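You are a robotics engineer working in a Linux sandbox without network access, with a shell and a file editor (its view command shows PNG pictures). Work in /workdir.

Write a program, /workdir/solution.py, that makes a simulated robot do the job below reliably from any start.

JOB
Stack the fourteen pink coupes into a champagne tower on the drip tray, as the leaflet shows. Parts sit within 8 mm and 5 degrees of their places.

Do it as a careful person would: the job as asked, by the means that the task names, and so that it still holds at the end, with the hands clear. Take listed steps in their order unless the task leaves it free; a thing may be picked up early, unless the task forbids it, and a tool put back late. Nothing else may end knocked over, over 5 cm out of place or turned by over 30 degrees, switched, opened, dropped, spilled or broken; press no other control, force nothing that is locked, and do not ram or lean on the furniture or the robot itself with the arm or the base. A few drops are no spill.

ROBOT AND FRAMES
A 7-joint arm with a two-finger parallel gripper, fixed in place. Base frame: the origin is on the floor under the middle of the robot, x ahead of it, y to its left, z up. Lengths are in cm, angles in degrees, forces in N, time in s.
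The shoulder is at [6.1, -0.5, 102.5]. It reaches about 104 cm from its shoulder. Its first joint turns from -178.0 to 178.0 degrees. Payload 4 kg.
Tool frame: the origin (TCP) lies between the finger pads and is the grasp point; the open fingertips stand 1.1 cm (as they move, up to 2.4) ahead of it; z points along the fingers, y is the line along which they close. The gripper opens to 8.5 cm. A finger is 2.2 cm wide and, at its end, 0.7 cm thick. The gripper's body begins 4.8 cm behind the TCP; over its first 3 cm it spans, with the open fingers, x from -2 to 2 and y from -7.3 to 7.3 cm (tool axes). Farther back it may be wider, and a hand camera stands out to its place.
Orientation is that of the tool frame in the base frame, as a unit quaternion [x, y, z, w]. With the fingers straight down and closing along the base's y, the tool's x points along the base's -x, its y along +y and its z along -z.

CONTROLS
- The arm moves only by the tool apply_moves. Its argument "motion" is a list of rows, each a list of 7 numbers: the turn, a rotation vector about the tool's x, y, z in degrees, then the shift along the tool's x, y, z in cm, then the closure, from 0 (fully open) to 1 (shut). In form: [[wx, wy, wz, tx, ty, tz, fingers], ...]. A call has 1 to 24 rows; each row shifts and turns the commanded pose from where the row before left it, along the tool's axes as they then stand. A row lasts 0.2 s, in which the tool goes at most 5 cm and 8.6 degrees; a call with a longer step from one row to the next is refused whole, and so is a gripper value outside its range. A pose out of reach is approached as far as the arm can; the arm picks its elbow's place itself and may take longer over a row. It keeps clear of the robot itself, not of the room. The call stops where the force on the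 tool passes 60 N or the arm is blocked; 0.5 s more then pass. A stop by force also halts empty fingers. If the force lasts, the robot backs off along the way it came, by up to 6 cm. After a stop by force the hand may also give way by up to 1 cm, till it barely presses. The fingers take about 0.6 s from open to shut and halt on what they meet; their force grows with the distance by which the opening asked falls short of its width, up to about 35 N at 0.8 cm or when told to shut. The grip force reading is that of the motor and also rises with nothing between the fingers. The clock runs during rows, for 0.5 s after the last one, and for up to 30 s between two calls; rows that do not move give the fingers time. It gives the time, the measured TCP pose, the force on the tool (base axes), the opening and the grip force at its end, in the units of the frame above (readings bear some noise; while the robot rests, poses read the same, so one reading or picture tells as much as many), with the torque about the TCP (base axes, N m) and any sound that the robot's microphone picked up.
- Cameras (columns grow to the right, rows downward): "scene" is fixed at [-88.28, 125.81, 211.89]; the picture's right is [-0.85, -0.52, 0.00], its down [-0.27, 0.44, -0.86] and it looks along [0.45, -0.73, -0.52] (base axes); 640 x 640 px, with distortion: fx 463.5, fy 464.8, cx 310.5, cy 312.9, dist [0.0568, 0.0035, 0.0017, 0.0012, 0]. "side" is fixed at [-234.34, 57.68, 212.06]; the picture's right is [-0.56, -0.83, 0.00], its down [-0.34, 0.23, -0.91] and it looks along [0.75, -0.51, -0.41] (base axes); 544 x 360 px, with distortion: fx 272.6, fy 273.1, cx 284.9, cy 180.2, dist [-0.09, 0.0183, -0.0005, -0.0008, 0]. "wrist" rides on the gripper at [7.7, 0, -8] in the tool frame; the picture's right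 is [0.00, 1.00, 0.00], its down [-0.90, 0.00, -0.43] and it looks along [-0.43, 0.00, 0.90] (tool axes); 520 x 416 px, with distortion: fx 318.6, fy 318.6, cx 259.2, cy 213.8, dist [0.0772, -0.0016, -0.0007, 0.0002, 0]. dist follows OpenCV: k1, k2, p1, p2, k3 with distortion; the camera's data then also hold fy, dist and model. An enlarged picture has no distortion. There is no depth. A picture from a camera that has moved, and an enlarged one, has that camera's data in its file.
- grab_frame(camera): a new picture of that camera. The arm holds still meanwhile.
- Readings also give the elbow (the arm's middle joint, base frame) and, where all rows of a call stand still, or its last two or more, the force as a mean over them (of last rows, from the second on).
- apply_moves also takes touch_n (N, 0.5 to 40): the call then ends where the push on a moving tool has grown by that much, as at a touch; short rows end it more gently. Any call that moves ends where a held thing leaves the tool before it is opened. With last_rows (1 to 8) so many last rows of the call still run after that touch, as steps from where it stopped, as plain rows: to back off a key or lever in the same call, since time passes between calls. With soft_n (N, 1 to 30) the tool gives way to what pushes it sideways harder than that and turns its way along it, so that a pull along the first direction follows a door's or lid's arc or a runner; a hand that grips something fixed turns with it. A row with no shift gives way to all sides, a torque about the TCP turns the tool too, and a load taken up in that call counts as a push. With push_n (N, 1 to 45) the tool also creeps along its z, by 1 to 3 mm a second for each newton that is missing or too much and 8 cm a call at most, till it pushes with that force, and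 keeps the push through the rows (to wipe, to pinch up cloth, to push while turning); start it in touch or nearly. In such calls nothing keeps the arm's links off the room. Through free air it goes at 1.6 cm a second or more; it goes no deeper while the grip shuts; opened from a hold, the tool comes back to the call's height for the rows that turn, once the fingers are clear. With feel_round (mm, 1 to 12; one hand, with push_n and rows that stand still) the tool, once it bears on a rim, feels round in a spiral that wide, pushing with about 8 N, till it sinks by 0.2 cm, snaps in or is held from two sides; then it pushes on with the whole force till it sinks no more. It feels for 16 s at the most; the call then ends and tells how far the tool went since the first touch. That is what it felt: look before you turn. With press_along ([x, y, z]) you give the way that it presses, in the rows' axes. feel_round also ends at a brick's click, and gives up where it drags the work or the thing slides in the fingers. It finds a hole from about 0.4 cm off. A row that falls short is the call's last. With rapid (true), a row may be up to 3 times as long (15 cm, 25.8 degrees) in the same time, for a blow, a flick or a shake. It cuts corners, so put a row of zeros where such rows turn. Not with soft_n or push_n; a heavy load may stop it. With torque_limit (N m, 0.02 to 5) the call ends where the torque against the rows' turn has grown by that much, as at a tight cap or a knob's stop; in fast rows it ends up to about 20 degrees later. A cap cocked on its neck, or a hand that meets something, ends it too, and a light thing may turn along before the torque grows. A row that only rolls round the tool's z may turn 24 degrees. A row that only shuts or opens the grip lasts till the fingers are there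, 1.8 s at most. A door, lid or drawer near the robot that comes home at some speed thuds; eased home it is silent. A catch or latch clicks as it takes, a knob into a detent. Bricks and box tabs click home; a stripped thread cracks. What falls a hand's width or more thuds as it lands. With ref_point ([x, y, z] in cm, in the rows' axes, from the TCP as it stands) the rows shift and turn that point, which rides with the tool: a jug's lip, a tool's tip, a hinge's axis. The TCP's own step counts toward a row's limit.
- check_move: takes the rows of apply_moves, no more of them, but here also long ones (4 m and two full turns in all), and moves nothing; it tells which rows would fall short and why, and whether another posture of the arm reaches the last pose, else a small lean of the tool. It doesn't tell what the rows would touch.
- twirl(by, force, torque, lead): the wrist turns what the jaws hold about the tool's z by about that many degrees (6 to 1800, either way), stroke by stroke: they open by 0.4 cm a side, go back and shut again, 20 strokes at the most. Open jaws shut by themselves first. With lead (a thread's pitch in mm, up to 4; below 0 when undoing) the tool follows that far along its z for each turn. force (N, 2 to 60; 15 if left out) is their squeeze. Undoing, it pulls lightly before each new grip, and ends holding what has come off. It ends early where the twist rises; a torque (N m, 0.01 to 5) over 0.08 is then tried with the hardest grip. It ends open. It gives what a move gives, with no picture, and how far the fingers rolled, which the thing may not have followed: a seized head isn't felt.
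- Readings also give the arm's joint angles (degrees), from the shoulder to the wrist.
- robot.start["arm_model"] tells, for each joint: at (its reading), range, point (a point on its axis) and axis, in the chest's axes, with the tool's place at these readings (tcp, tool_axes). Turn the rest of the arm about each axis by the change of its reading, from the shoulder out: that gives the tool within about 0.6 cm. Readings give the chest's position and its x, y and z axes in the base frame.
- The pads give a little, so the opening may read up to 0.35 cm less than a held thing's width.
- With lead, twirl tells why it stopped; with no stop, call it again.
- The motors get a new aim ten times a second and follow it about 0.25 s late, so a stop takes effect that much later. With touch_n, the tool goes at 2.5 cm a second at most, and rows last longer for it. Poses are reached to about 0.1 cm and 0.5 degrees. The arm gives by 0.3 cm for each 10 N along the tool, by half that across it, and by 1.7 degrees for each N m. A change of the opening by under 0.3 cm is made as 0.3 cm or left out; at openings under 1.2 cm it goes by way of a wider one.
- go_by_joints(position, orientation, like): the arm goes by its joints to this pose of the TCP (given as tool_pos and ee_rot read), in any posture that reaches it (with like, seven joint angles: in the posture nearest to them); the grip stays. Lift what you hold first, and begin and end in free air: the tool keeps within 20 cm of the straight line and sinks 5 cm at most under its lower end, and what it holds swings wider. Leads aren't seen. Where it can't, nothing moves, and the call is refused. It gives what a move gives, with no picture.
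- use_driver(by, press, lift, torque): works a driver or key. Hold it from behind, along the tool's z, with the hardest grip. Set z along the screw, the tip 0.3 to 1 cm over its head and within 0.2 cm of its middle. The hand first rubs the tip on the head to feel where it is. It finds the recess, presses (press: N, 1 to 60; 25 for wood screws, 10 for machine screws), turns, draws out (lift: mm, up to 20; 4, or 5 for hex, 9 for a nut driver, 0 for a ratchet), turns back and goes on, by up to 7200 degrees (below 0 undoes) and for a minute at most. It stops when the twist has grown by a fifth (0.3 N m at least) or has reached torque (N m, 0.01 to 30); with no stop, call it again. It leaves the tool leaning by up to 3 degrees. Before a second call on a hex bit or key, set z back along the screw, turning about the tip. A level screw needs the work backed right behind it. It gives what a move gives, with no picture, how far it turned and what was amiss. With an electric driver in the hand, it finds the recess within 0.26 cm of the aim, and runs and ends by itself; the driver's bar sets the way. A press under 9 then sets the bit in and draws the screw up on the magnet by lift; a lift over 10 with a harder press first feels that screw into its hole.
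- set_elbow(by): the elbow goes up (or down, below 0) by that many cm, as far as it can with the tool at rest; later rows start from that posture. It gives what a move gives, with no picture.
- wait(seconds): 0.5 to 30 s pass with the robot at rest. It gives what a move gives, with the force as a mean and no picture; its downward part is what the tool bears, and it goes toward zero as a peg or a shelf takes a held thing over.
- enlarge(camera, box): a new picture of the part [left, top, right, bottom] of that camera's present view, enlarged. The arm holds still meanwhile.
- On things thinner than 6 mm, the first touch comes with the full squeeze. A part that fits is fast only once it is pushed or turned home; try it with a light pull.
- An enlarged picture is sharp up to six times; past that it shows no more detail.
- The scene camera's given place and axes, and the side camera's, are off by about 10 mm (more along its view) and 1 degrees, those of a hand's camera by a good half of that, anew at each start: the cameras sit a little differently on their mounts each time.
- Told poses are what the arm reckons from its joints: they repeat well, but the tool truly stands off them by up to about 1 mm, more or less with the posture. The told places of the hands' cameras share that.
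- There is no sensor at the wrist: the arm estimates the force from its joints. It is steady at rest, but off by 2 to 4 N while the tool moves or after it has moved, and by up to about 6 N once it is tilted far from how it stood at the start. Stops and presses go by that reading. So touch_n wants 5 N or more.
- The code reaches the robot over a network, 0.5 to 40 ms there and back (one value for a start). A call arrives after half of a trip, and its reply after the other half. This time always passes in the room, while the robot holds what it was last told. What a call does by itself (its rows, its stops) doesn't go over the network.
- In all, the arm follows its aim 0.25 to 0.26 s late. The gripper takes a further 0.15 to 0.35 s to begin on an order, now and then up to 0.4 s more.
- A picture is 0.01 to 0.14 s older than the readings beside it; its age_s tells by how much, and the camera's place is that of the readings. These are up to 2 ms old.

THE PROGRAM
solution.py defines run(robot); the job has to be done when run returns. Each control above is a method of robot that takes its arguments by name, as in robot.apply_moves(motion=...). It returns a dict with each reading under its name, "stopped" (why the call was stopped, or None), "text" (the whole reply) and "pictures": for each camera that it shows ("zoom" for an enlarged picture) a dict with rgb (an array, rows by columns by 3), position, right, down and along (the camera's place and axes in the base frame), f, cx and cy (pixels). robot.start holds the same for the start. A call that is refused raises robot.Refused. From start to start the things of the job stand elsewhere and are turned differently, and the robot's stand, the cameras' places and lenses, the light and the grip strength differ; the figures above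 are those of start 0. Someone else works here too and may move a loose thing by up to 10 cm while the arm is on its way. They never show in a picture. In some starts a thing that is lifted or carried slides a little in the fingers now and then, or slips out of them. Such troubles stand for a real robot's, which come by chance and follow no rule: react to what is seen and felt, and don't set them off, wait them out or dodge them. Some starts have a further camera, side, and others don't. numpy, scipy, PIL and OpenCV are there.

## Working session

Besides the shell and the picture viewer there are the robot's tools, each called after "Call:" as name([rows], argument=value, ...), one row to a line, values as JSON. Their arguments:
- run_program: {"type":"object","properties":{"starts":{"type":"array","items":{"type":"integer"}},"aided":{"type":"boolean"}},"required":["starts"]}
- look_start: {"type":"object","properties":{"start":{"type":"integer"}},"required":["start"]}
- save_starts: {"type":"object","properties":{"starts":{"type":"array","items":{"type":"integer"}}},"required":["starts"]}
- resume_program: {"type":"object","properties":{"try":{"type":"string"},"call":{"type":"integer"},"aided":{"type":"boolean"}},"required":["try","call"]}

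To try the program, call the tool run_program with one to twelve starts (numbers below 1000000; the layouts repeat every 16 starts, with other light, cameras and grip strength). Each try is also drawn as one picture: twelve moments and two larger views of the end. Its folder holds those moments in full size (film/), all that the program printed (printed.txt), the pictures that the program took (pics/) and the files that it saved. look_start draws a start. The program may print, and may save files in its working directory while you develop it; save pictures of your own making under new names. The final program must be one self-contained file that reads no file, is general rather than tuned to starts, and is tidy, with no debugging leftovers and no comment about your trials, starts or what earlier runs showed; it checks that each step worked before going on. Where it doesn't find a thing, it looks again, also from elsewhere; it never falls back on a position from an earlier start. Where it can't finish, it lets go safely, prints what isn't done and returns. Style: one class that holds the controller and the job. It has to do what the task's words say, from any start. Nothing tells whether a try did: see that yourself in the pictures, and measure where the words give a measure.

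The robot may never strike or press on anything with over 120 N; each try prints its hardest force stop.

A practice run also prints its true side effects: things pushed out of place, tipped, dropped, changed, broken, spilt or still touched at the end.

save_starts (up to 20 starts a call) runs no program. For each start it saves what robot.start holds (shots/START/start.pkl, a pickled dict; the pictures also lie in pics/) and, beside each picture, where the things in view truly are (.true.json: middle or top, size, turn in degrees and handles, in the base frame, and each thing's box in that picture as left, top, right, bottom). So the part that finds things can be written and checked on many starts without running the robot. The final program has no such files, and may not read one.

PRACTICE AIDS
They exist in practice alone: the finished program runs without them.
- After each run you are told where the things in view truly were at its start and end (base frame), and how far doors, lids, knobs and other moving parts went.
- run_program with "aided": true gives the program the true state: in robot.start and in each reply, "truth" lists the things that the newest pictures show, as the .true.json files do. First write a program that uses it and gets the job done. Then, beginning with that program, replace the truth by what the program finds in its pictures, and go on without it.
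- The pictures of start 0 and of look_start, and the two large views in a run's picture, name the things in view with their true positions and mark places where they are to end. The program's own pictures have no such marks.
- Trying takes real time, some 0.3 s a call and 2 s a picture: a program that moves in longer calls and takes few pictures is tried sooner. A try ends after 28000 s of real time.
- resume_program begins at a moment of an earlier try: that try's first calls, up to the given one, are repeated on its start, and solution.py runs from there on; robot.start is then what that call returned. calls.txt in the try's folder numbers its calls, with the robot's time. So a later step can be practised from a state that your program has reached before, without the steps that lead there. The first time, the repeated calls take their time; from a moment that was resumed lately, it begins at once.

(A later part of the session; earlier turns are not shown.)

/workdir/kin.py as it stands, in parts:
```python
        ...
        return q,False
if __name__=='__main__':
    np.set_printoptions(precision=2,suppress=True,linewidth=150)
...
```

Call:
run_program(starts=[8], aided=true)

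```text
start 8: the program ran to its end; ended at 50 s after 40 calls; force stops 0; side effects: none; picture: runs/005_start8/film.png
truly, at the start (base frame, cm): drip tray middle [44.9, 11.2, 74.8], turned -92.0 degrees; champagne coupe middle [33.0, 32.7, 78.9], turned 92.0 degrees; champagne coupe middle [44.7, 36.5, 78.9], turned -169.0 degrees; champagne coupe middle [78.4, 24.1, 78.9], turned -6.0 degrees; champagne coupe middle [33.6, 46.5, 78.9], turned 92.0 degrees; champagne coupe middle [44.3, 58.4, 78.9], turned -93.0 degrees; champagne coupe middle [58.1, 43.3, 78.9], turned 117.0 degrees; champagne coupe middle [30.9, 61.9, 78.9], turned 24.0 degrees; champagne coupe middle [33.0, -12.6, 78.9], turned 77.0 degrees; champagne coupe middle [50.4, -11.7, 78.9], turned 7.0 degrees; champagne coupe middle [64.7, -13.6, 78.9], turned -36.0 degrees; champagne coupe middle [32.9, -23.5, 78.9], turned 91.0 degrees; champagne coupe middle [44.5, -25.8, 78.9], turned 10.0 degrees; champagne coupe middle [52.1, -36.4, 78.9], turned 2.0 degrees; champagne coupe middle [34.3, -39.5, 78.9], turned -159.0 degrees; leaflet middle [83.4, -21.6, 87.3], turned -91.0 degrees
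truly, at the end (base frame, cm): drip tray middle [44.9, 11.2, 74.8], turned -92.0 degrees; champagne coupe middle [33.0, 32.7, 78.9], turned 92.0 degrees; champagne coupe middle [44.7, 36.5, 78.9], turned -169.0 degrees; champagne coupe middle [78.4, 24.1, 78.9], turned -6.0 degrees; champagne coupe middle [33.6, 46.5, 78.9], turned 92.0 degrees; champagne coupe middle [44.3, 58.4, 78.9], turned -93.0 degrees; champagne coupe middle [58.1, 43.3, 78.9], turned 117.0 degrees; champagne coupe middle [30.9, 61.9, 78.9], turned 24.0 degrees; champagne coupe middle [33.0, -12.6, 78.9], turned 77.0 degrees; champagne coupe middle [53.1, 11.0, 79.4], turned 95.0 degrees; champagne coupe middle [64.7, -13.6, 78.9], turned -36.0 degrees; champagne coupe middle [32.9, -23.5, 78.9], turned 91.0 degrees; champagne coupe middle [44.5, -25.8, 78.9], turned 10.0 degrees; champagne coupe middle [52.1, -36.4, 78.9], turned 2.0 degrees; champagne coupe middle [34.3, -39.5, 78.9], turned -159.0 degrees
0, 0.0], [0.0, 0.0, 1.0]]
stopped in row 6: the force on the tool changed by as much as was asked; the commanded pose now lies on the row's line, as far along as the tool got
grip t 47.5 err [0. 0. 0.] [0. 0. 0.] q [5.9, 38.4, -10.9, 95.2, 9.0, 47.6, 24.4] F [0.5, 0.5, 2.2] w 8.53 0.0 None [] real 42.7
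arc t 50.4 err [-0.08 -0.05  0.02] [-0.06 -0.15  0.13] q [4.9, 29.1, -12.5, 86.9, 6.8, 64.6, 26.2] F [0.3, 0.7, 0.3] w 8.53 0.1 None [] real 45.0
[{'name': 'drip tray', 'centre': [44.9, 11.2, 74.8], 'size': [29.0, 29.0, 1.6], 'yaw': -92.0, 'tilt': 0, 'foot_top_z': [74.0, 75.6]}, {'name': 'champagne coupe', 'centre': [33.0, 32.7, 78.9], 'size': [8.0, 8.0, 9.8], 'yaw': 92.0, 'tilt': 0, 'foot_top_z': [74.0, 83.8]}, {'name': 'champagne coupe', 'centre': [44.7, 36.5, 78.9], 'size': [8.0, 8.0, 9.8], 'yaw': -169.0, 'tilt': 0, 'foot_top_z': [74.0, 83.8]}, {'name': 'champagne coupe', 'centre': [78.4, 24.1, 78.9], 'size': [8.0, 8.0, 9.8], 'yaw': -6.0, 'tilt': 0, 'foot_top_z': [74.0, 83.8]}, {'name': 'champagne coupe', 'centre': [33.6, 46.5, 78.9], 'size': [8.0, 8.0, 9.8], 'yaw': 92.0, 'tilt': 0, 'foot_top_z': [74.0, 83.8]}, {'name': 'champagne coupe', 'centre': [44.3, 58.4, 78.9], 'size': [8.0, 8.0, 9.8], 'yaw': -93.0, 'tilt': 0, 'foot_top_z': [74.0, 83.8]}, {'name': 'champagne coupe', 'centre': [58.1, 43.3, 78.9], 'size': [8.0, 8.0, 9.8], 'yaw': 117.0, 'tilt': 0, 'foot_top_z': [74.0, 83.8]}, {'name': 'champagne coupe', 'centre': [30.9, 61.9, 78.9], 'size': [8.0, 8.0, 9.8], 'yaw': 24.0, 'tilt': 0, 'foot_top_z': [74.0, 83.8]}, {'name': 'champagne coupe', 'centre': [33.0, -12.6, 78.9], 'size': [8.0, 8.0, 9.8], 'yaw': 77.0, 'tilt': 0, 'foot_top_z': [74.0, 83.8]}, {'name': 'champagne coupe', 'centre': [53.1, 11.0, 79.4], 'size': [8.0, 8.0, 9.8], 'yaw': 95.0, 'tilt': 0, 'foot_top_z': [74.5, 84.3]}, {'name': 'champagne coupe', 'centre': [64.7, -13.6, 78.9], 'size': [8.0, 8.0, 9.8], 'yaw': -36.0, 'tilt': 0, 'foot_top_z': [74.0, 83.8]}, {'name': 'champagne coupe', 'centre': [32.9, -23.5, 78.9], 'size': [8.0, 8.0, 9.8], 'yaw': 91.0, 'tilt': 0, 'foot_top_z': [74.0, 83.8]}, {'name': 'champagne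 coupe', 'centre': [44.5, -25.8, 78.9], 'size': [8.0, 8.0, 9.8], 'yaw': 10.0, 'tilt': 0, 'foot_top_z': [74.0, 83.8]}, {'name': 'champagne coupe', 'centre': [52.1, -36.4, 78.9], 'size': [8.0, 8.0, 9.8], 'yaw': 2.0, 'tilt': 0, 'foot_top_z': [74.0, 83.8]}, {'name': 'champagne coupe', 'centre': [34.3, -39.5, 78.9], 'size': [8.0, 8.0, 9.8], 'yaw': -159.0, 'tilt': 0, 'foot_top_z': [74.0, 83.8]}]
```

```bash
cd /workdir; cut -c1-400 runs/005_start8/printed.txt; cat > sheet.py <<'E'
import cv2,glob,sys,numpy as np,os
def sheet(fs,n=4,w=480,out='v.png'):
    ims=[]
    for f in fs:
        im=cv2.imread(f) if isinstance(f,str) else f
        im=cv2.resize(im,(w,int(w*0.8)),interpolation=cv2.INTER_AREA if im.shape[1]>w else cv2.INTER_CUBIC)
        if isinstance(f,str): cv2.putText(im,os.path.basename(f),(3,14),0,.5,(0,255,0),1)
        ims.append(im)
    while len(ims)%n: ims.append(ims[0]*0)
    cv2.imwrite(out,np.vstack([np.hstack(ims[i:i+n]) for i in range(0,len(ims),n)]))
if __name__=='__main__':
    fs=[f for f in sorted(glob.glob(f'runs/{int(sys.argv[1]):03d}_*/pics/*.png')) if not os.path.basename(f).startswith('000')]
    a,b=(int(sys.argv[2]),int(sys.argv[3])) if len(sys.argv)>3 else (0,16)
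    n=int(sys.argv[4]) if len(sys.argv)>4 else 4
    print(len(fs)); sheet(fs[a:b],n,int(sys.argv[5]) if len(sys.argv)>5 else 480)
E
python3 sheet.py 5
```

```text
joints t 8.5 err [-0.03 -0.03  0.02] [-0.01 -0.25 -0.01] q [9.3, -2.6, -7.2, 114.0, 1.2, 43.4, -3.2] F [0.2, 0.2, 0.6] w 8.53 0.0 None [] real 3.5
still t 9.2 err [-0.02 -0.03  0.01] [-0.01 -0.25 -0.01] q [9.3, -2.5, -7.2, 113.9, 1.2, 43.4, -3.3] F [0.2, 0.1, 0.6] w 8.53 0.0 None [] real 4.6
arc t 12.9 err [ 0.01  0.01 -0.01] [0.18 0.47 0.07] q [0.7, 15.1, -5.0, 90.2, -14.1, 77.8, 101.9] F [0.6, 0.4, 0.8] w 8.53 0.0 None [] real 6.7
still t 13.6 err [ 0.    0.   -0.02] [ 0.17  0.49 -0.09] q [0.7, 15.1, -4.9, 90.2, -14.1, 77.7, 101.8] F [0.4, 0.4, 0.9] w 8.53 0.1 None [] real 7.1
arc t 14.4 err [ 0.   -0.   -0.03] [-0.01 -0.11 -0.09] q [0.8, 14.8, -5.0, 90.6, -14.0, 77.2, 101.8] F [-0.9, 0.6, 1.4] w 8.53 0.1 None [] real 9.0
still t 15.1 err [ 0.    0.   -0.01] [-0.01 -0.11 -0.09] q [0.8, 14.8, -5.0, 90.6, -14.0, 77.2, 101.8] F [-0.9, 0.7, 1.5] w 8.53 0.1 None [] real 9.3
arc t 22.1 err [0.02 0.03 0.04] [-0.06 -0.06  0.51] q [30.0, 15.2, 3.8, 89.8, 14.1, 78.4, -105.2] F [0.6, 0.7, 0.4] w 8.53 0.0 None [] real 13.5
still t 22.8 err [0.03 0.02 0.03] [-0.06 -0.06  0.51] q [30.0, 15.3, 3.8, 89.8, 14.1, 78.4, -105.0] F [0.4, 0.7, 0.4] w 8.53 0.1 None [] real 14.0
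arc t 23.6 err [0.03 0.02 0.03] [-0.14 -0.06  0.02] q [30.0, 15.3, 3.9, 89.7, 14.0, 78.6, -105.5] F [0.1, 0.8, 0.5] w 8.53 0.1 None [] real 15.3
still t 24.3 err [0.03 0.02 0.02] [-0.14 -0.06  0.02] q [30.0, 15.4, 3.9, 89.7, 14.0, 78.6, -105.5] F [-0.1, 0.9, 0.5] w 8.53 0.0 None [] real 15.7
arc t 28.0 err [-0.05 -0.    0.01] [-0.1  -0.13 -0.22] q [10.8, 13.8, -6.7, 90.0, 1.7, 76.2, -3.9] F [0.6, 1.6, 1.0] w 8.53 0.1 None [] real 17.3
still t 28.7 err [-0.05  0.    0.01] [-0.09 -0.24 -0.33] q [10.8, 13.7, -6.6, 90.0, 1.7, 76.2, -4.0] F [0.6, 1.6, 1.0] w 8.53 0.0 None [] real 18.3
arc t 29.5 err [ 0.04 -0.04 -0.01] [0.07 0.36 0.25] q [10.5, 14.2, -6.6, 89.5, 1.5, 76.7, -3.2] F [-0.1, -0.1, 0.5] w 8.53 0.1 None [] real 19.6
still t 30.2 err [ 0.02 -0.03  0.01] [0.07 0.36 0.25] q [10.6, 14.1, -6.6, 89.5, 1.5, 76.7, -3.2] F [-0.2, -0.3, 0.6] w 8.53 0.2 None [] real 20.1
arc t 32.7 err [-0.07 -0.04 -0.13] [ 0.15  0.06 -0.39] q [-7.3, 25.0, 11.4, 91.8, -5.5, 63.9, -25.3] F [0.3, 0.5, 0.5] w 8.53 0.0 None [] real 21.5
arc t 33.8 err [ 0.06 -0.03  0.  ] [0.   0.   0.23] q [-8.0, 31.8, 10.3, 99.2, -7.1, 49.7, -23.4] F [-1.0, 1.5, 1.3] w 8.53 0.0 None [] real 23.0
arc t 34.6 err [-0.05  0.1   0.03] [-0.04 -0.11  0.23] q [-7.8, 31.6, 10.3, 99.5, -7.0, 49.4, -23.6] F [0.1, 0.5, 1.8] w 8.53 0.0 None [] real 24.5
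arc t 36.1 err [-0.02 -0.02 -0.07] [-0.11  0.04 -0.18] q [-8.4, 35.6, 9.7, 101.7, -8.1, 43.4, -22.9] F [-0.3, 0.2, 1.6] w 8.53 0.1 None [] real 25.3
grip t 37.2 err [ 0.02 -0.03  0.06] [ 0.11 -0.04  0.  ] q [-8.5, 35.6, 9.7, 101.6, -8.2, 43.5, -22.9] F [-1.0, -0.5, 1.7] w 7.88 21.9 None [] real 26.9
arc t 39.2 err [-0.01  0.09 -0.02] [-0.11  0.04 -0.18] q [-6.8, 25.0, 11.6, 91.6, -5.4, 64.1, -25.5] F [0.3, -0.1, -1.1] w 7.88 22.0 None [] real 29.4
[{'name': 'champagne coupe', 'centre': [50.3, -11.6, 91.9], 'size': [8.0, 8.0, 9.8], 'yaw': 7.0, 'tilt': 0, 'foot_top_z': [87.0, 96.8]}, {'name': 'leaflet', 'centre': [83.4, -21.6, 87.3], 'size': [42.0, 19.3, 26.5], 'yaw': -91.0, 'tilt': 0, 'foot_top_z': [74.0, 100.5]}]
arc t 42.9 err [-0.06 -0.06  0.02] [-0.06 -0.15  0.03] q [4.9, 28.6, -12.6, 86.1, 6.7, 65.8, 26.5] F [0.5, -0.6, -0.5] w 7.88 21.8 None [] real 34.6
arc t 44.7 err [-0.04  0.05 -0.03] [-0.06 -0.15  0.03] q [6.0, 37.0, -11.0, 95.2, 9.0, 48.4, 24.3] F [0.3, 1.2, 0.8] w 7.84 20.8 None [] real 37.0
arc t 46.5 err [0.04 0.05 0.84] [0.08 0.41 0.03] q [5.9, 38.4, -10.9, 95.2, 9.0, 47.6, 24.4] F [-0.3, 0.4, 2.5] w 7.84 21.0 stopped in row 6: the force on the tool changed by as much as was asked; the commanded pose now lies on the row's line, as far along as the tool got [] real 41.2
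time: 46.5
tool_pos: [53.24, 11.05, 83.34]
ee_rot: [0.924, 0.383, -0.003, -0.002]
ft_force: [-0.3, 0.4, 2.5]
torque: [-0.08, -0.05, 0.04]
grip_width: 7.84
gripper_force: 21.0
joint angles: [5.9, 38.4, -10.9, 95.2, 9.0, 47.6, 24.4]
elbow: [31.99, 2.1, 135.49]
joints allow a turn about the tool's z of: [260.0, -190.0]
chest position: [-0.01, 0.0, 102.49]
chest axes: [[1.0, 0.0, 0.0], [0.0, 1.0, 0.0], [0.0, 0.0, 1.0]]
stopped in row 6: the force on the tool changed by as much as was asked; the commanded pose now lies on the row's line, as far along as the tool got
grip t 47.5 err [0. 0. 0.] [0. 0. 0.] q [5.9, 38.4, -10.9, 95.2, 9.0, 47.6, 24.4] F [0.5, 0.5, 2.2] w 8.53 0.0 None [] real 42.7
arc t 50.4 err [-0.08 -0.05  0.02] [-0.06 -0.15  0.13] q [4.9, 29.1, -12.5, 86.9, 6.8, 64.6, 26.2] F [0.3, 0.7, 0.3] w 8.53 0.1 None [] real 45.0
[{'name': 'drip tray', 'centre': [44.9, 11.2, 74.8], 'size': [29.0, 29.0, 1.6], 'yaw': -92.0, 'tilt': 0, 'foot_top_z': [74.0, 75.6]}, {'name': 'champagne coupe', 'centre': [33.0, 32.7, 78.9], 'size': [8.0, 8.0, 9.8], 'yaw': 92.0, 'tilt': 0, 'foot_top_z': [74.0, 83.8]}, {'name': 'champagne coupe', 'centre': [44.7, 36.5, 78.9], 'size': [8.0, 8.0, 9.8], 'yaw': -169.0, 'tilt': 0, 'foot_top_z': [74.0, 
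14
```

View /workdir/v.png

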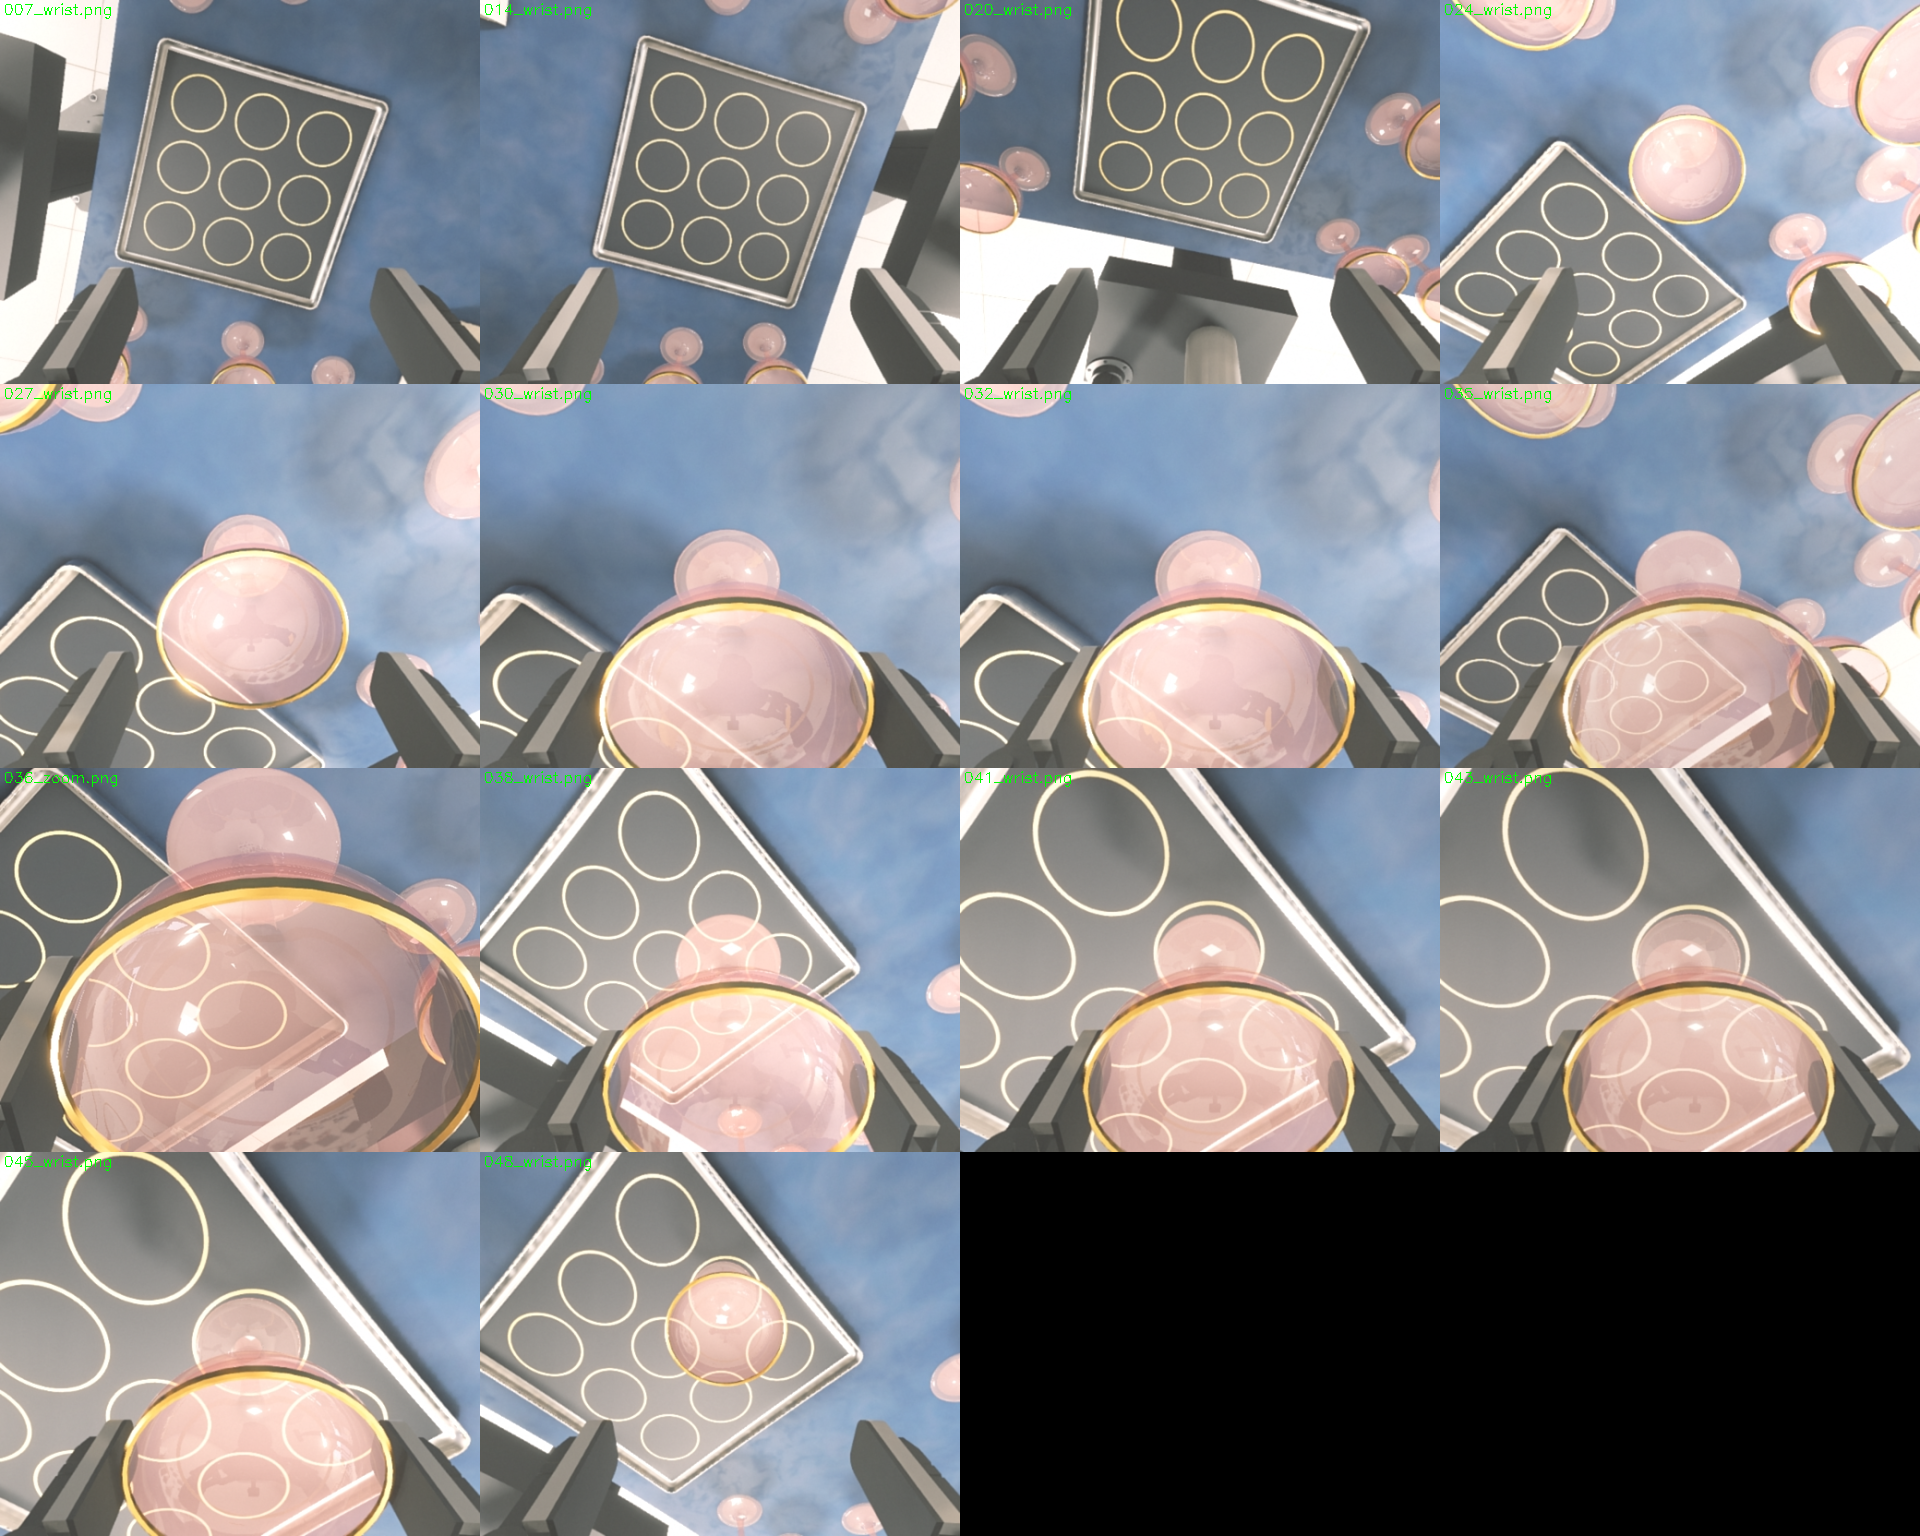

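```bash
cd /workdir; cat > aided.py <<'E'
import numpy as np, time, pickle
from scipy.spatial.transform import Rotation as Rot
UP=np.array([0,0,1.])
SH=np.array([6,0,102.5])
def rotm(v): return Rot.from_rotvec(v).as_matrix()
def att(yaw,lean):
    y,l=np.radians([yaw,lean]); h=np.array([np.cos(y),np.sin(y),0])
    z=np.sin(l)*h-np.cos(l)*UP; x=np.cos(l)*h+np.sin(l)*UP
    return np.array([x,np.cross(z,x),z]).T
def azim(p): return np.degrees(np.arctan2(p[1]-SH[1],p[0]-SH[0]))
HULL=np.array([[x*w,s*y,z] for (w,y,z) in [(1.1,4.3,1.25),(1.1,5.0,1.25),(1.1,5.15,0),(1.1,5.6,-1),(1.1,6.1,-2),(1.4,7,-3.2),(2,5,-2.85),(2,7.3,-4.5),(3.8,3,-8)] for x in(-1,0,1) for s in(-1,1)]+[[x,y,-7] for x in (6,10) for y in (-4,0,4)])
def clearance(p,R,others):
    if not len(others): return 9
    P=p+HULL@R.T; O=np.array(others)
    rho=np.linalg.norm(P[:,None,:2]-O[None,:,:2],axis=2)-4; h=P[:,None,2]-O[None,:,2]
    return np.where(h>0,np.hypot(np.maximum(rho,0),h),rho).min()
def reach(p,R):
    d=np.linalg.norm(p-31*R[:,2]-SH); return 28<d<71.5
G=np.array([0,0,-1.0])
class B:
    def __init__(s,robot):
        s.robot=robot; s.grip=0; s.log=[]; s.take(robot.start); s.t0=robot.start['truth']
    def take(s,r):
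        if 'tool_pos' in r:
            s.p=np.array(r['tool_pos']); s.R=Rot.from_quat(r['ee_rot']).as_matrix(); s.r=r
        if 'truth' in r: s.truth=r['truth']
        return r
    def rep(s,n,p,R):
        r=s.r
        extra=[l for l in r['text'].split('\n') if not l.startswith(('time','tool_pos','ee_rot','ft_','torque','grip','joint','elbow','chest','mean'))]
        print(n,'t',r['time'],np.round(s.p,1),'err',np.round(s.p-p,2),np.round(np.degrees(Rot.from_matrix(s.R@R.T).as_rotvec()),1),'q',np.round(r['joint angles']).astype(int),'F',r['ft_force'],'w',r['grip_width'],r['gripper_force'],extra)
    def coords(s):
        d=s.p-[6,0,0]; az=azim(s.p); y=s.R[:,1]
        yaw=np.degrees(np.arctan2(y[1],y[0]))+90
        return np.array([az,np.hypot(d[0],d[1]),d[2],(yaw-az+180)%360-180,np.degrees(np.arcsin(s.R[2,0]))])
    def arc(s,p,yaw,lean,step=4.,turn=7.,**kw):
        a=s.coords(); d=np.array(p)-[6,0,0]; az=azim(p)
        b=np.array([az,np.hypot(d[0],d[1]),d[2],(yaw-az+180)%360-180,lean])
        def pose(c): return np.array([6+c[1]*np.cos(np.radians(c[0])),c[1]*np.sin(np.radians(c[0])),c[2]]),att(c[0]+c[3],c[4])
        e=b-a
        n=int(max(1,np.ceil(np.linalg.norm([np.radians(e[0])*max(a[1],b[1]),e[1],e[2]])/step),np.ceil(np.hypot(e[0]+e[3],e[4])/turn)))
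        rows=[];pc,Rc=s.p,s.R
        for i in range(1,n+1):
            pn,Rn=pose(a+e*i/n)
            rows.append([*np.degrees(Rot.from_matrix(Rc.T@Rn).as_rotvec()),*(Rc.T@(pn-pc)),s.grip]);pc,Rc=pn,Rn
        for i in range(0,n,24):
            r=s.take(s.robot.apply_moves(motion=np.array(rows[i:i+24]).tolist(),**kw))
            if r['stopped']: break
        s.rep('arc',pn,Rn); return r
    def fingers(s,g):
        s.grip=g; p,R=s.p,s.R
        r=s.take(s.robot.apply_moves(motion=[[0,0,0,0,0,0,g]])); s.rep('grip',p,R); return r
    def pic(s,tag):
        im=s.take(s.robot.grab_frame(camera='wrist'))['pictures']['wrist']
        s.log.append(dict(tag=tag,truth=s.truth,p=s.p,R=s.R,w=s.r['grip_width'],cam={k:v for k,v in im.items() if k!='rgb'}))
        return im
    def cs(s): return [t for t in s.truth if 'coupe' in t['name']]
    def near(s,p):
        return min(s.cs(),key=lambda t:np.linalg.norm(np.array(t['centre'])+[0,0,4.9]-p))
def best(c,lean,others,span):
    out=None
    for rel in range(-span,span+1,5):
        yaw=azim(c)+rel; R=att(yaw,lean); p=c-R@G
        if not(reach(p,R) and reach(p+12*UP,R)): continue
        cl=clearance(p,R,others); sc=min(cl,1.5)-abs(rel)*.002
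        if out is None or sc>out[0]: out=(sc,cl,yaw)
    return out
def job(b):
    robot=b.robot
    seen=[];tray=None
    a=azim(b.p)
    b.take(robot.apply_moves(motion=[[0,0,0,0,0,-(112-b.p[2])/4,0]]*4))
    for i,az in enumerate((-45,-15,15,45,75)):
        a=np.radians(az); p=np.array([6+48*np.cos(a),48*np.sin(a),112])
        if i==0:
            b.take(robot.go_by_joints(position=p.tolist(),orientation=Rot.from_matrix(att(az,25)).as_quat().tolist(),like=[az,5,0,93,0,57,0])); b.rep('j',p,att(az,25))
        else: b.arc(p,az,25)
        b.pic('survey')
        for t in b.truth:
            if t['name']=='drip tray': tray=t
            if t['name']=='leaflet': print('LEAF',t)
            if 'coupe' in t['name']:
                c=np.array(t['centre'])+[0,0,4.9]
                if all(np.linalg.norm(c-o)>3 for o in seen): seen.append(c)
    print(len(seen),'coupes')
    T=np.array([*tray['centre'][:2],74.5]); a=azim(T)
    for rel,lean,h in((-100,20,26),(100,20,26),(0,0,20)):
        b.arc(T+h*UP,a+rel,lean); b.pic('calib')
    def slots():
        ty=(tray['yaw']+90-a+45)%90-45+a
        u=np.array([np.cos(np.radians(ty)),np.sin(np.radians(ty)),0]);v=np.cross(UP,u);P=8.35
        T=np.array([*tray['centre'][:2],74.5])
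        return [T+P*(i*u+j*v)+9.8*UP for i in(1,0,-1) for j in(1,0,-1)]+[T+P*(i*u+j*v)+19.6*UP for i in(.5,-.5) for j in(.5,-.5)]+[T+29.4*UP]
    placed=[]
    for k in range(14):
        for attempt in range(3):
            S=slots()[k]
            opts=[]
            for i,c in enumerate(seen):
                oth=[o for j,o in enumerate(seen) if j!=i]+placed
                for lean in (0,12,20,28,36):
                    pk=best(c,lean,oth,95)
                    if pk and pk[1]>.4:
                        pl=best(S,lean,placed,120)
                        if pl and pl[1]>.4: opts.append((lean+np.linalg.norm(c-SH)*.01,i,lean,pk,pl))
                        break
            _,i,lean,pk,pl=max(opts,key=lambda o:o[0])
            c=seen[i]; print('=== slot',k,S.round(1),'coupe',c,lean,np.round(pk,2),np.round(pl,2))
            yaw=pk[2];R=att(yaw,lean)
            top=max([o[2] for o in placed+seen])
            b.arc(c-R@G+UP*max(12,top-c[2]+5),yaw,lean); b.pic('over')
            c2=np.array(b.near(c)['centre'])+[0,0,4.9]
            if np.linalg.norm(c2-c)>.3: print('MOVED',c,c2); seen[i]=c2; continue
            b.arc(c-R@G+UP*4,yaw,lean); b.pic('low')
            c2=np.array(b.near(c)['centre'])+[0,0,4.9]
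            if np.linalg.norm(c2-c)>.3: print('MOVED2',c,c2); seen[i]=c2; continue
            break
        b.arc(c-R@G,yaw,lean,step=1)
        b.fingers(.2); b.pic('grasped')
        seen.pop(i)
        def inhand(tag):
            b.pic(tag); t=b.near(b.p)
            print('   ',tag,'mid in tool',(b.R.T@(np.array(t['centre'])-b.p)).round(2),'tilt',t['tilt'],t['centre'],t['foot_top_z'])
            return t
        inhand('grasped') if 0 else 0
        H=max(top,S[2]-9.8)+12
        b.arc(c-R@G+12*UP,yaw,lean,step=2.5); inhand('lifted')
        if b.r['grip_width']<7.3: print('LOST'); robot.wait(seconds=2); b.pic('lost'); b.arc(b.p+10*UP,yaw,lean); b.pic('lost'); print(b.truth); return
        if H>c[2]+13:
            r=np.hypot(*(c-SH)[:2]); q=c.copy(); q[:2]=SH[:2]+(c-SH)[:2]*min(1,60/r); q[2]=H
            b.arc(q-R@G,yaw,lean)
        yaw=pl[2];R=att(yaw,lean)
        b.arc(np.r_[S[:2],H]-R@G,yaw,lean,step=3,turn=6); t=inhand('hover')
        if b.r['grip_width']<7.3 or b.r['stopped']: print('LOST'); robot.wait(seconds=2); b.pic('lost'); b.arc(b.p+10*UP,yaw,lean); b.pic('lost'); print(b.truth); return
        for x in b.truth:
            if x['name']=='drip tray':
                if x['centre']!=tray['centre']: print('TRAY MOVED',x)
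                tray=x
        S=slots()[k]
        off=np.array(t['centre'])+4.9*UP-b.p
        b.arc(S-off+1.5*UP,yaw,lean,step=2); t=inhand('near')
        if b.r['grip_width']<7.3 or b.r['stopped']: print('LOST'); robot.wait(seconds=2); b.pic('lost'); b.arc(b.p+10*UP,yaw,lean); b.pic('lost'); print(b.truth); return
        off=np.array(t['centre'])+4.9*UP-b.p
        b.arc(S-off-.3*UP,yaw,lean,step=.3,touch_n=5)
        b.fingers(0)
        b.arc(b.p+4*UP,yaw,lean,step=1.5)
        b.arc(b.p+8*UP,yaw,lean); b.pic('placed'); t=b.near(S)
        print('    PLACED err',(np.array(t['centre'])+4.9*UP-S).round(2),t['tilt'])
        placed.append(S)
def run(robot):
    b=B(robot)
    try: job(b)
    finally: pickle.dump(b.log,open('log.pkl','wb'))
E
cp aided.py solution.py
```

```text
(no output)
```

Call:
run_program(starts=[0,6], aided=true)

```text
start 0: the program ran to its end; ended at 315 s after 280 calls; force stops 0; side effects: none; picture: runs/006_start0/film.png
truly, at the start (base frame, cm): drip tray middle [45.6, 24.4, 74.8], turned -45.0 degrees; champagne coupe middle [21.7, 30.8, 78.9], turned 143.0 degrees; champagne coupe middle [28.2, 42.2, 78.9], turned 129.0 degrees; champagne coupe middle [40.0, 47.7, 78.9], turned 143.0 degrees; champagne coupe middle [12.3, 43.7, 78.9], turned 100.0 degrees; champagne coupe middle [0.0, 56.8, 78.9], turned -8.0 degrees; champagne coupe middle [42.2, 62.9, 78.9], turned 106.0 degrees; champagne coupe middle [28.7, 58.5, 78.9], turned 21.0 degrees; champagne coupe middle [80.3, -5.9, 78.9], turned -116.0 degrees; champagne coupe middle [63.2, 10.2, 78.9], turned 134.0 degrees; champagne coupe middle [70.0, 33.7, 78.9], turned -61.0 degrees; champagne coupe middle [52.3, 0.1, 78.9], turned -27.0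 degrees; champagne coupe middle [68.4, 1.1, 78.9], turned 48.0 degrees; champagne coupe middle [75.9, 19.4, 78.9], turned 130.0 degrees; champagne coupe middle [70.6, -14.9, 78.9], turned -163.0 degrees
truly, at the end (base frame, cm): drip tray middle [45.6, 24.4, 74.8], turned -45.0 degrees; champagne coupe middle [45.6, 24.4, 99.0], turned 111.0 degrees; champagne coupe middle [51.5, 24.4, 89.2], turned 55.0 degrees; champagne coupe middle [39.7, 18.6, 79.4], turned 87.0 degrees; champagne coupe middle [45.6, 18.6, 89.2], turned 33.0 degrees; champagne coupe middle [45.6, 30.5, 89.2], turned -67.0 degrees; champagne coupe middle [51.5, 30.3, 79.4], turned 33.0 degrees; champagne coupe middle [51.5, 18.5, 79.4], turned -45.0 degrees; champagne coupe middle [45.6, 36.3, 79.4], turned -69.0 degrees; champagne coupe middle [45.6, 12.6, 79.4], turned 122.0 degrees; champagne coupe middle [39.7, 30.2, 79.4], turned -47.0 degrees; champagne coupe middle [39.8, 24.4, 89.2], turned 8.0 degrees; champagne coupe middle [33.8, 24.5, 79.4], turned 92.0 degrees; champagne coupe middle [57.4, 24.4, 79.4], turned 99.0 degrees; champagne coupe middle [45.6, 24.4, 79.4], turned -149.0 degrees
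11  58 -35] F [-1.1, -1.7, 1.4] w 8.53 0.1 []
arc t 296.8 [45.5 18.5 97.2] err [0.01 0.01 0.02] [-0.1  0.2  0.1] q [  9  23 -22  94   9  65 -34] F [0.4, -2.4, 1.0] w 8.53 0.1 []
arc t 297.9 [ 45.5  18.6 105.2] err [0.03 0.04 0.03] [ 0.2 -0.1  0.1] q [  9  19 -22  84   7  78 -32] F [-0.6, -2.5, 0.8] w 8.53 0.1 []
    PLACED err [0.  0.1 0. ] 0
=== slot 13 [ 45.6  24.4 103.9] coupe [21.7 30.8 83.8] 0 [ 1.5   3.18 62.99] [ 1.5   7.55 31.64]
arc t 300.2 [21.6 30.8 98. ] err [-0.13 -0.05 -0.05] [-0.1 -0.2  0. ] q [ 28  13 -42 108  10  62 -11] F [-1.6, -2.6, 1.1] w 8.53 0.1 []
arc t 301.4 [21.7 30.8 86.8] err [-0.01  0.03  0.04] [ 0.2  0.4 -0.1] q [ 34  25 -38 119  22  43 -22] F [0.1, -0.6, 1.1] w 8.53 0.1 []
arc t 302.9 [21.7 30.7 82.7] err [ 0.02 -0.06 -0.07] [-0.4  0.2 -0.1] q [ 38  30 -33 122  27  36 -28] F [0.5, -2.0, 4.8] w 8.53 0.1 []
grip t 304.0 [21.7 30.7 82.8] err [0.01 0.   0.05] [ 0.1 -0.1  0. ] q [ 38  30 -33 122  27  36 -28] F [0.8, -2.0, 5.3] w 7.81 30.3 []
arc t 305.7 [21.6 30.8 94.8] err [-0.09  0.04 -0.03] [ 0.1 -0.2  0.1] q [ 29  16 -42 112  13  56 -14] F [0.3, -2.0, -0.4] w 7.81 30.9 []
    lifted mid in tool [0.08 0.04 3.87] tilt 1 [21.7, 30.9, 90.9] [86.0, 95.9]
arc t 306.9 [ 21.7  30.8 105.1] err [ 0.04 -0.05  0.01] [0.1 0.1 0.1] q [ 25   9 -44  99   6  75  -7] F [-0.7, -1.4, -0.7] w 7.81 31.1 []
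arc t 309.4 [ 45.7  24.4 105.1] err [ 0.08 -0.02 -0.02] [-0.1  0.1  0.2] q [ 12  25 -30  77  12  81 -10] F [-0.2, -1.2, -1.2] w 7.81 30.6 []
    hover mid in tool [0.07 0.13 3.88] tilt 0 [45.8, 24.3, 101.2] [96.2, 106.1]
arc t 310.1 [ 45.4  24.4 104.4] err [-0.03 -0.09 -0.01] [ 0.2  0.2 -0.4] q [ 12  25 -30  79  12  80 -11] F [0.6, -2.5, -1.0] w 7.81 30.6 []
    near mid in tool [0.05 0.03 3.87] tilt 0 [45.5, 24.4, 100.5] [95.6, 105.4]
arc t 312.2 [ 45.6  24.5 102.9] err [0.03 0.11 0.33] [-0.2 -0.1  0. ] q [ 12  25 -30  81  13  77 -11] F [1.2, -2.0, 1.9] w 7.81 30.5 ["stopped in row 7: the force on the tool changed by as much as was asked; the commanded pose now lies on the row's line, as far along as the tool got"]
grip t 313.3 [ 45.5  24.4 102.9] err [-0.08 -0.07 -0.02] [0. 0. 0.] q [ 12  25 -30  81  13  77 -11] F [1.1, -1.6, 1.7] w 8.53 0.1 []
arc t 314.4 [ 45.5  24.4 106.9] err [-0.03  0.01  0.05] [-0.2 -0.2  0.2] q [ 13  24 -30  75  12  84 -10] F [-0.4, -1.2, -0.5] w 8.53 0.0 []
arc t 315.4 [ 45.5  24.3 114.9] err [ 0.05 -0.1  -0.05] [0.3 0.1 0.2] q [ 14  24 -30  60  11  98  -9] F [-0.9, -3.0, -0.4] w 8.53 0.0 []
    PLACED err [0. 0. 0.] 0

start 6: the program ran to its end; ended at 299 s after 274 calls; force stops 0; side effects: none; picture: runs/006_start6/film.png
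truly, at the start (base frame, cm): drip tray middle [36.9, 35.8, 74.8], turned -48.0 degrees; champagne coupe middle [13.6, 42.0, 78.9], turned -48.0 degrees; champagne coupe middle [19.4, 50.6, 78.9], turned 135.0 degrees; champagne coupe middle [29.6, 62.9, 78.9], turned -79.0 degrees; champagne coupe middle [2.8, 51.8, 78.9], turned 135.0 degrees; champagne coupe middle [11.3, 57.0, 78.9], turned 135.0 degrees; champagne coupe middle [29.2, 82.0, 78.9], turned 14.0 degrees; champagne coupe middle [3.2, 67.4, 78.9], turned 128.0 degrees; champagne coupe middle [42.9, 11.0, 78.9], turned 137.0 degrees; champagne coupe middle [52.2, 17.5, 78.9], turned 135.0 degrees; champagne coupe middle [62.2, 28.8, 78.9], turned 129.0 degrees; champagne coupe middle [57.8, 4.4, 78.9], turned 142.0 degrees; champagne coupe middle [67.7, 11.8, 78.9], turned -169.0 degrees; champagne coupe middle [77.2, 21.1, 78.9], turned 55.0 degrees; champagne coupe middle [61.8, -10.0, 78.9], turned -147.0 degrees
truly, at the end (base frame, cm): drip tray middle [36.9, 35.8, 74.8], turned -48.0 degrees; champagne coupe middle [36.5, 29.9, 89.2], turned -128.0 degrees; champagne coupe middle [36.3, 24.0, 79.4], turned 58.0 degrees; champagne coupe middle [31.3, 42.0, 79.4], turned -87.0 degrees; champagne coupe middle [42.8, 35.4, 89.2], turned 34.0 degrees; champagne coupe middle [25.2, 36.4, 79.4], turned 113.0 degrees; champagne coupe middle [37.6, 47.6, 79.4], turned -4.0 degrees; champagne coupe middle [48.7, 35.3, 79.4], turned 25.0 degrees; champagne coupe middle [36.8, 35.7, 99.0], turned 169.0 degrees; champagne coupe middle [30.9, 36.0, 89.2], turned 169.0 degrees; champagne coupe middle [37.0, 35.8, 79.4], turned -168.0 degrees; champagne coupe middle [37.2, 41.7, 89.2], turned -169.0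 degrees; champagne coupe middle [42.5, 29.4, 79.4], turned -177.0 degrees; champagne coupe middle [43.1, 41.4, 79.4], turned 142.0 degrees; champagne coupe middle [30.5, 30.1, 79.4], turned -49.0 degrees
0.8, -0.6] w 8.53 0.0 []
arc t 281.1 [36.6 29.9 97.2] err [ 0.01 -0.09  0.  ] [0.2 0.2 0.2] q [ 29  22 -20  96   8  64 -52] F [-1.4, 2.0, -1.1] w 8.53 0.2 []
arc t 282.0 [ 36.5  29.9 105.2] err [-0.02  0.05  0.01] [-0.  -0.3  0.2] q [ 30  18 -20  85   6  78 -51] F [1.9, 0.9, -1.0] w 8.53 0.0 []
    PLACED err [-0.09 -0.    0.  ] 0
=== slot 13 [ 36.9  35.8 103.9] coupe [42.9 11.  83.8] 0 [ 1.5   3.85 16.6 ] [ 1.5   7.55 49.2 ]
arc t 283.8 [42.7 10.9 98.1] err [-0.17 -0.1  -0.03] [ 0.1  0.2 -0.3] q [  3  15 -16 102   5  64  -5] F [-0.5, 0.1, 0.5] w 8.53 0.1 []
arc t 284.9 [43.  11.  86.8] err [ 0.09  0.01 -0.  ] [-0.5  0.2  0.1] q [  6  25 -14 112   9  44  -9] F [0.0, 1.2, 1.1] w 8.53 0.0 []
arc t 286.4 [43.  11.1 82.8] err [0.05 0.08 0.01] [ 0.3 -0.3  0.1] q [  7  30 -13 116  11  36 -10] F [-0.6, 1.7, 0.9] w 8.53 0.1 []
grip t 288.2 [43.  11.1 82.8] err [ 0.   -0.01  0.04] [ 0.  -0.1 -0. ] q [  7  29 -13 116  11  35 -10] F [0.0, 3.3, 3.4] w 7.97 28.4 []
arc t 289.8 [42.8 11.  94.7] err [-0.08 -0.03 -0.12] [-0.1  0.1  0.1] q [  4  18 -16 106   6  57  -6] F [-0.4, 1.3, -2.2] w 7.97 27.8 []
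    lifted mid in tool [-0.03  0.05  3.98] tilt 1 [42.8, 10.9, 90.7] [85.8, 95.7]
arc t 290.9 [ 43.   11.  105.1] err [ 0.08 -0.03  0.03] [-0.1  0.1  0.1] q [  4  12 -16  93   4  76  -3] F [-0.3, 1.2, -2.0] w 7.97 27.5 []
arc t 293.4 [ 37.   35.9 105.2] err [0.12 0.09 0.07] [ 0.2 -0.1 -0.2] q [ 31  26 -29  76  12  82 -10] F [-1.3, -0.4, -1.5] w 7.97 28.1 []
    hover mid in tool [-0.02 -0.02  3.97] tilt 0 [37.0, 35.9, 101.2] [96.3, 106.1]
arc t 294.1 [ 36.9  35.8 104.5] err [ 0.   -0.04  0.04] [ 0.3 -0.  -0.3] q [ 30  26 -29  77  12  80 -11] F [-1.5, 0.8, -1.0] w 7.97 28.0 []
    near mid in tool [-0.06  0.03  4.01] tilt 0 [36.9, 35.7, 100.5] [95.6, 105.5]
arc t 296.3 [ 36.8  35.8 103. ] err [-0.08 -0.03  0.28] [-0.2  0.1  0.2] q [ 31  26 -29  79  13  78 -11] F [0.2, 0.3, 0.3] w 7.97 28.0 ["stopped in row 7: the force on the tool changed by as much as was asked; the commanded pose now lies on the row's line, as far along as the tool got"]
grip t 297.2 [ 36.8  35.8 103. ] err [-0.01  0.    0.  ] [0. 0. 0.] q [ 31  26 -29  79  13  78 -11] F [0.2, 0.6, 0.0] w 8.53 0.0 []
arc t 298.3 [ 36.8  35.8 107. ] err [ 0.02 -0.01  0.04] [-0.2  0.1  0.2] q [ 31  25 -29  73  12  85 -10] F [-0.2, 1.3, -0.8] w 8.53 0.0 []
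arc t 299.2 [ 36.9  35.8 114.9] err [ 0.09  0.02 -0.09] [ 0.2 -0.2 -0.3] q [ 33  25 -29  58  12  99  -9] F [0.5, 0.8, -0.3] w 8.53 0.0 []
    PLACED err [-0.1 -0.1  0. ] 0
```

```bash
cd /workdir; for r in runs/006*; do grep -E "LEAF|MOVED|LOST|coupes|===" $r/printed.txt | cut -c1-140| uniq; grep "mid in tool" $r/printed.txt | cut -c1-50 | awk 'NR%3==0'; done; ls runs/006_start0
```

```text
14 coupes
=== slot 0 [45.6 36.2 84.3] coupe [80.3 -5.9 83.8] 20 [ 1.5   3.52 -4.54] [ 1.5   9.   42.44]
=== slot 1 [51.5 30.3 84.3] coupe [42.2 62.9 83.8] 12 [ 1.5   5.14 60.08] [  1.41   1.53 -11.34]
=== slot 2 [57.4 24.4 84.3] coupe [75.9 19.4 83.8] 12 [ 1.5   4.74 15.51] [  1.42   1.67 -14.61]
=== slot 3 [39.7 30.3 84.3] coupe [70.  33.7 83.8] 12 [ 1.5   8.42 27.77] [ 1.5   3.79 41.97]
=== slot 4 [45.6 24.4 84.3] coupe [ 70.6 -14.9  83.8] 0 [  1.5    5.63 -12.99] [0.6  0.66 1.64]
=== slot 5 [51.5 18.5 84.3] coupe [28.7 58.5 83.8] 0 [ 1.5   5.22 68.79] [0.57 0.61 2.12]
=== slot 6 [33.8 24.4 84.3] coupe [68.4  1.1 83.8] 0 [ 1.49  1.66 -3.99] [ 1.5   3.89 41.28]
=== slot 7 [39.7 18.5 84.3] coupe [40.  47.7 83.8] 0 [ 1.5   2.88 54.52] [ 0.64  0.7  -1.24]
=== slot 8 [45.6 12.6 84.3] coupe [63.2 10.2 83.8] 0 [ 1.5   4.53 10.11] [ 0.55  0.59 -2.36]
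=== slot 9 [45.6 30.3 94.1] coupe [ 0.  56.8 83.8] 0 [ 1.5   9.49 96.03] [ 1.5   7.55 37.43]
=== slot 10 [51.5 24.4 94.1] coupe [28.2 42.2 83.8] 0 [ 1.5   5.52 62.25] [  1.42   1.89 -11.8 ]
=== slot 11 [39.7 24.4 94.1] coupe [52.3  0.1 83.8] 0 [1.5  4.   0.12] [ 1.5   3.74 35.91]
=== slot 12 [45.6 18.5 94.1] coupe [12.3 43.7 83.8] 0 [ 1.5  7.1 81.8] [0.76 0.81 0.04]
MOVED2 [12.3 43.7 83.8] [18.3 44.8 83.8]
=== slot 12 [45.6 18.5 94.1] coupe [18.3 44.8 83.8] 0 [ 1.5   7.03 74.65] [0.76 0.81 0.04]
MOVED [18.3 44.8 83.8] [21.  45.3 83.8]
=== slot 12 [45.6 18.5 94.1] coupe [21.  45.3 83.8] 0 [ 1.5   7.77 71.68] [0.76 0.81 0.04]
=== slot 13 [ 45.6  24.4 103.9] coupe [21.7 30.8 83.8] 0 [ 1.5   3.18 62.99] [ 1.5   7.55 31.64]
    near mid in tool [-1.61  0.05  3.6 ] tilt 0 [4
    near mid in tool [-0.98  0.01  3.87] tilt 1 [5
    near mid in tool [-0.98  0.06  3.95] tilt 0 [5
    near mid in tool [-1.    0.06  3.68] tilt 0 [3
    near mid in tool [-0.03  0.01  3.91] tilt 0 [4
    near mid in tool [ 0.08 -0.01  3.99] tilt 0 [5
    near mid in tool [0.03 0.01 4.01] tilt 1 [33.6
    near mid in tool [0.06 0.03 3.89] tilt 0 [39.8
    near mid in tool [0.03 0.03 3.95] tilt 0 [45.7
    near mid in tool [-0.11  0.04  3.98] tilt 0 [4
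    near mid in tool [0.04 0.03 3.94] tilt 0 [51.5
    near mid in tool [-0.02 -0.01  3.9 ] tilt 0 [3
    near mid in tool [ 0.11 -0.    3.93] tilt 0 [4
    near mid in tool [0.05 0.03 3.87] tilt 0 [45.5
14 coupes
=== slot 0 [37.5 47.6 84.3] coupe [29.2 82.  83.8] 36 [ 1.5   8.14 74.2 ] [ 1.5   9.   56.49]
=== slot 1 [43.1 41.4 84.3] coupe [77.2 21.1 83.8] 20 [ 1.5   5.41 16.51] [  1.39   1.51 103.12]
=== slot 2 [48.7 35.2 84.3] coupe [ 3.2 67.4 83.8] 0 [ 1.5   5.45 92.38] [  1.4    1.53 -10.51]
=== slot 3 [31.3 42.  84.3] coupe [29.6 62.9 83.8] 0 [ 1.5   7.63 69.43] [ 1.5   2.42 58.93]
=== slot 4 [36.9 35.8 84.3] coupe [62.2 28.8 83.8] 0 [ 1.5   5.36 27.13] [ 0.52  0.6  89.2 ]
=== slot 5 [42.5 29.6 84.3] coupe [67.7 11.8 83.8] 0 [ 1.5   5.45 10.83] [ 0.54  0.62 -0.95]
=== slot 6 [25.1 36.4 84.3] coupe [11.3 57.  83.8] 0 [ 1.42  1.42 84.69] [ 1.5   2.24 62.32]
=== slot 7 [30.7 30.2 84.3] coupe [ 61.8 -10.   83.8] 0 [  1.5    4.76 -10.16] [ 0.62  0.69 85.74]
=== slot 8 [36.3 24.  84.3] coupe [19.4 50.6 83.8] 0 [ 1.5   4.11 75.17] [ 0.6   0.68 -1.59]
=== slot 9 [37.2 41.7 94.1] coupe [57.8  4.4 83.8] 0 [1.5  3.89 4.86] [ 1.5   7.55 53.19]
=== slot 10 [42.8 35.5 94.1] coupe [ 2.8 51.8 83.8] 0 [ 1.5   6.01 93.54] [  1.39   1.57 -11.03]
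=== slot 11 [31.  36.1 94.1] coupe [52.2 17.5 83.8] 0 [ 1.5   4.78 20.75] [ 1.5   2.65 55.3 ]
=== slot 12 [36.6 29.9 94.1] coupe [13.6 42.  83.8] 0 [ 1.5   2.4  79.74] [ 0.5   0.59 -0.65]
=== slot 13 [ 36.9  35.8 103.9] coupe [42.9 11.  83.8] 0 [ 1.5   3.85 16.6 ] [ 1.5   7.55 49.2 ]
    near mid in tool [-2.88 -0.    3.02] tilt 0 [3
    near mid in tool [-1.68 -0.02  3.6 ] tilt 1 [4
    near mid in tool [0.05 0.04 3.83] tilt 0 [48.7
    near mid in tool [0.02 0.04 3.88] tilt 0 [31.3
    near mid in tool [0.03 0.04 3.99] tilt 0 [37.0
    near mid in tool [-0.03  0.14  3.88] tilt 2 [4
    near mid in tool [-0.12  0.07  3.92] tilt 0 [2
    near mid in tool [ 0.14 -0.17  4.04] tilt 2 [3
    near mid in tool [0.07 0.01 3.91] tilt 0 [36.3
    near mid in tool [0.   0.   3.92] tilt 0 [37.2
    near mid in tool [0.06 0.12 4.13] tilt 2 [42.7
    near mid in tool [ 0.09 -0.    3.95] tilt 1 [3
    near mid in tool [ 0.   -0.01  3.99] tilt 0 [3
    near mid in tool [-0.06  0.03  4.01] tilt 0 [3
calls.txt
film
film.png
log.pkl
pics
printed.txt
solution.py
```

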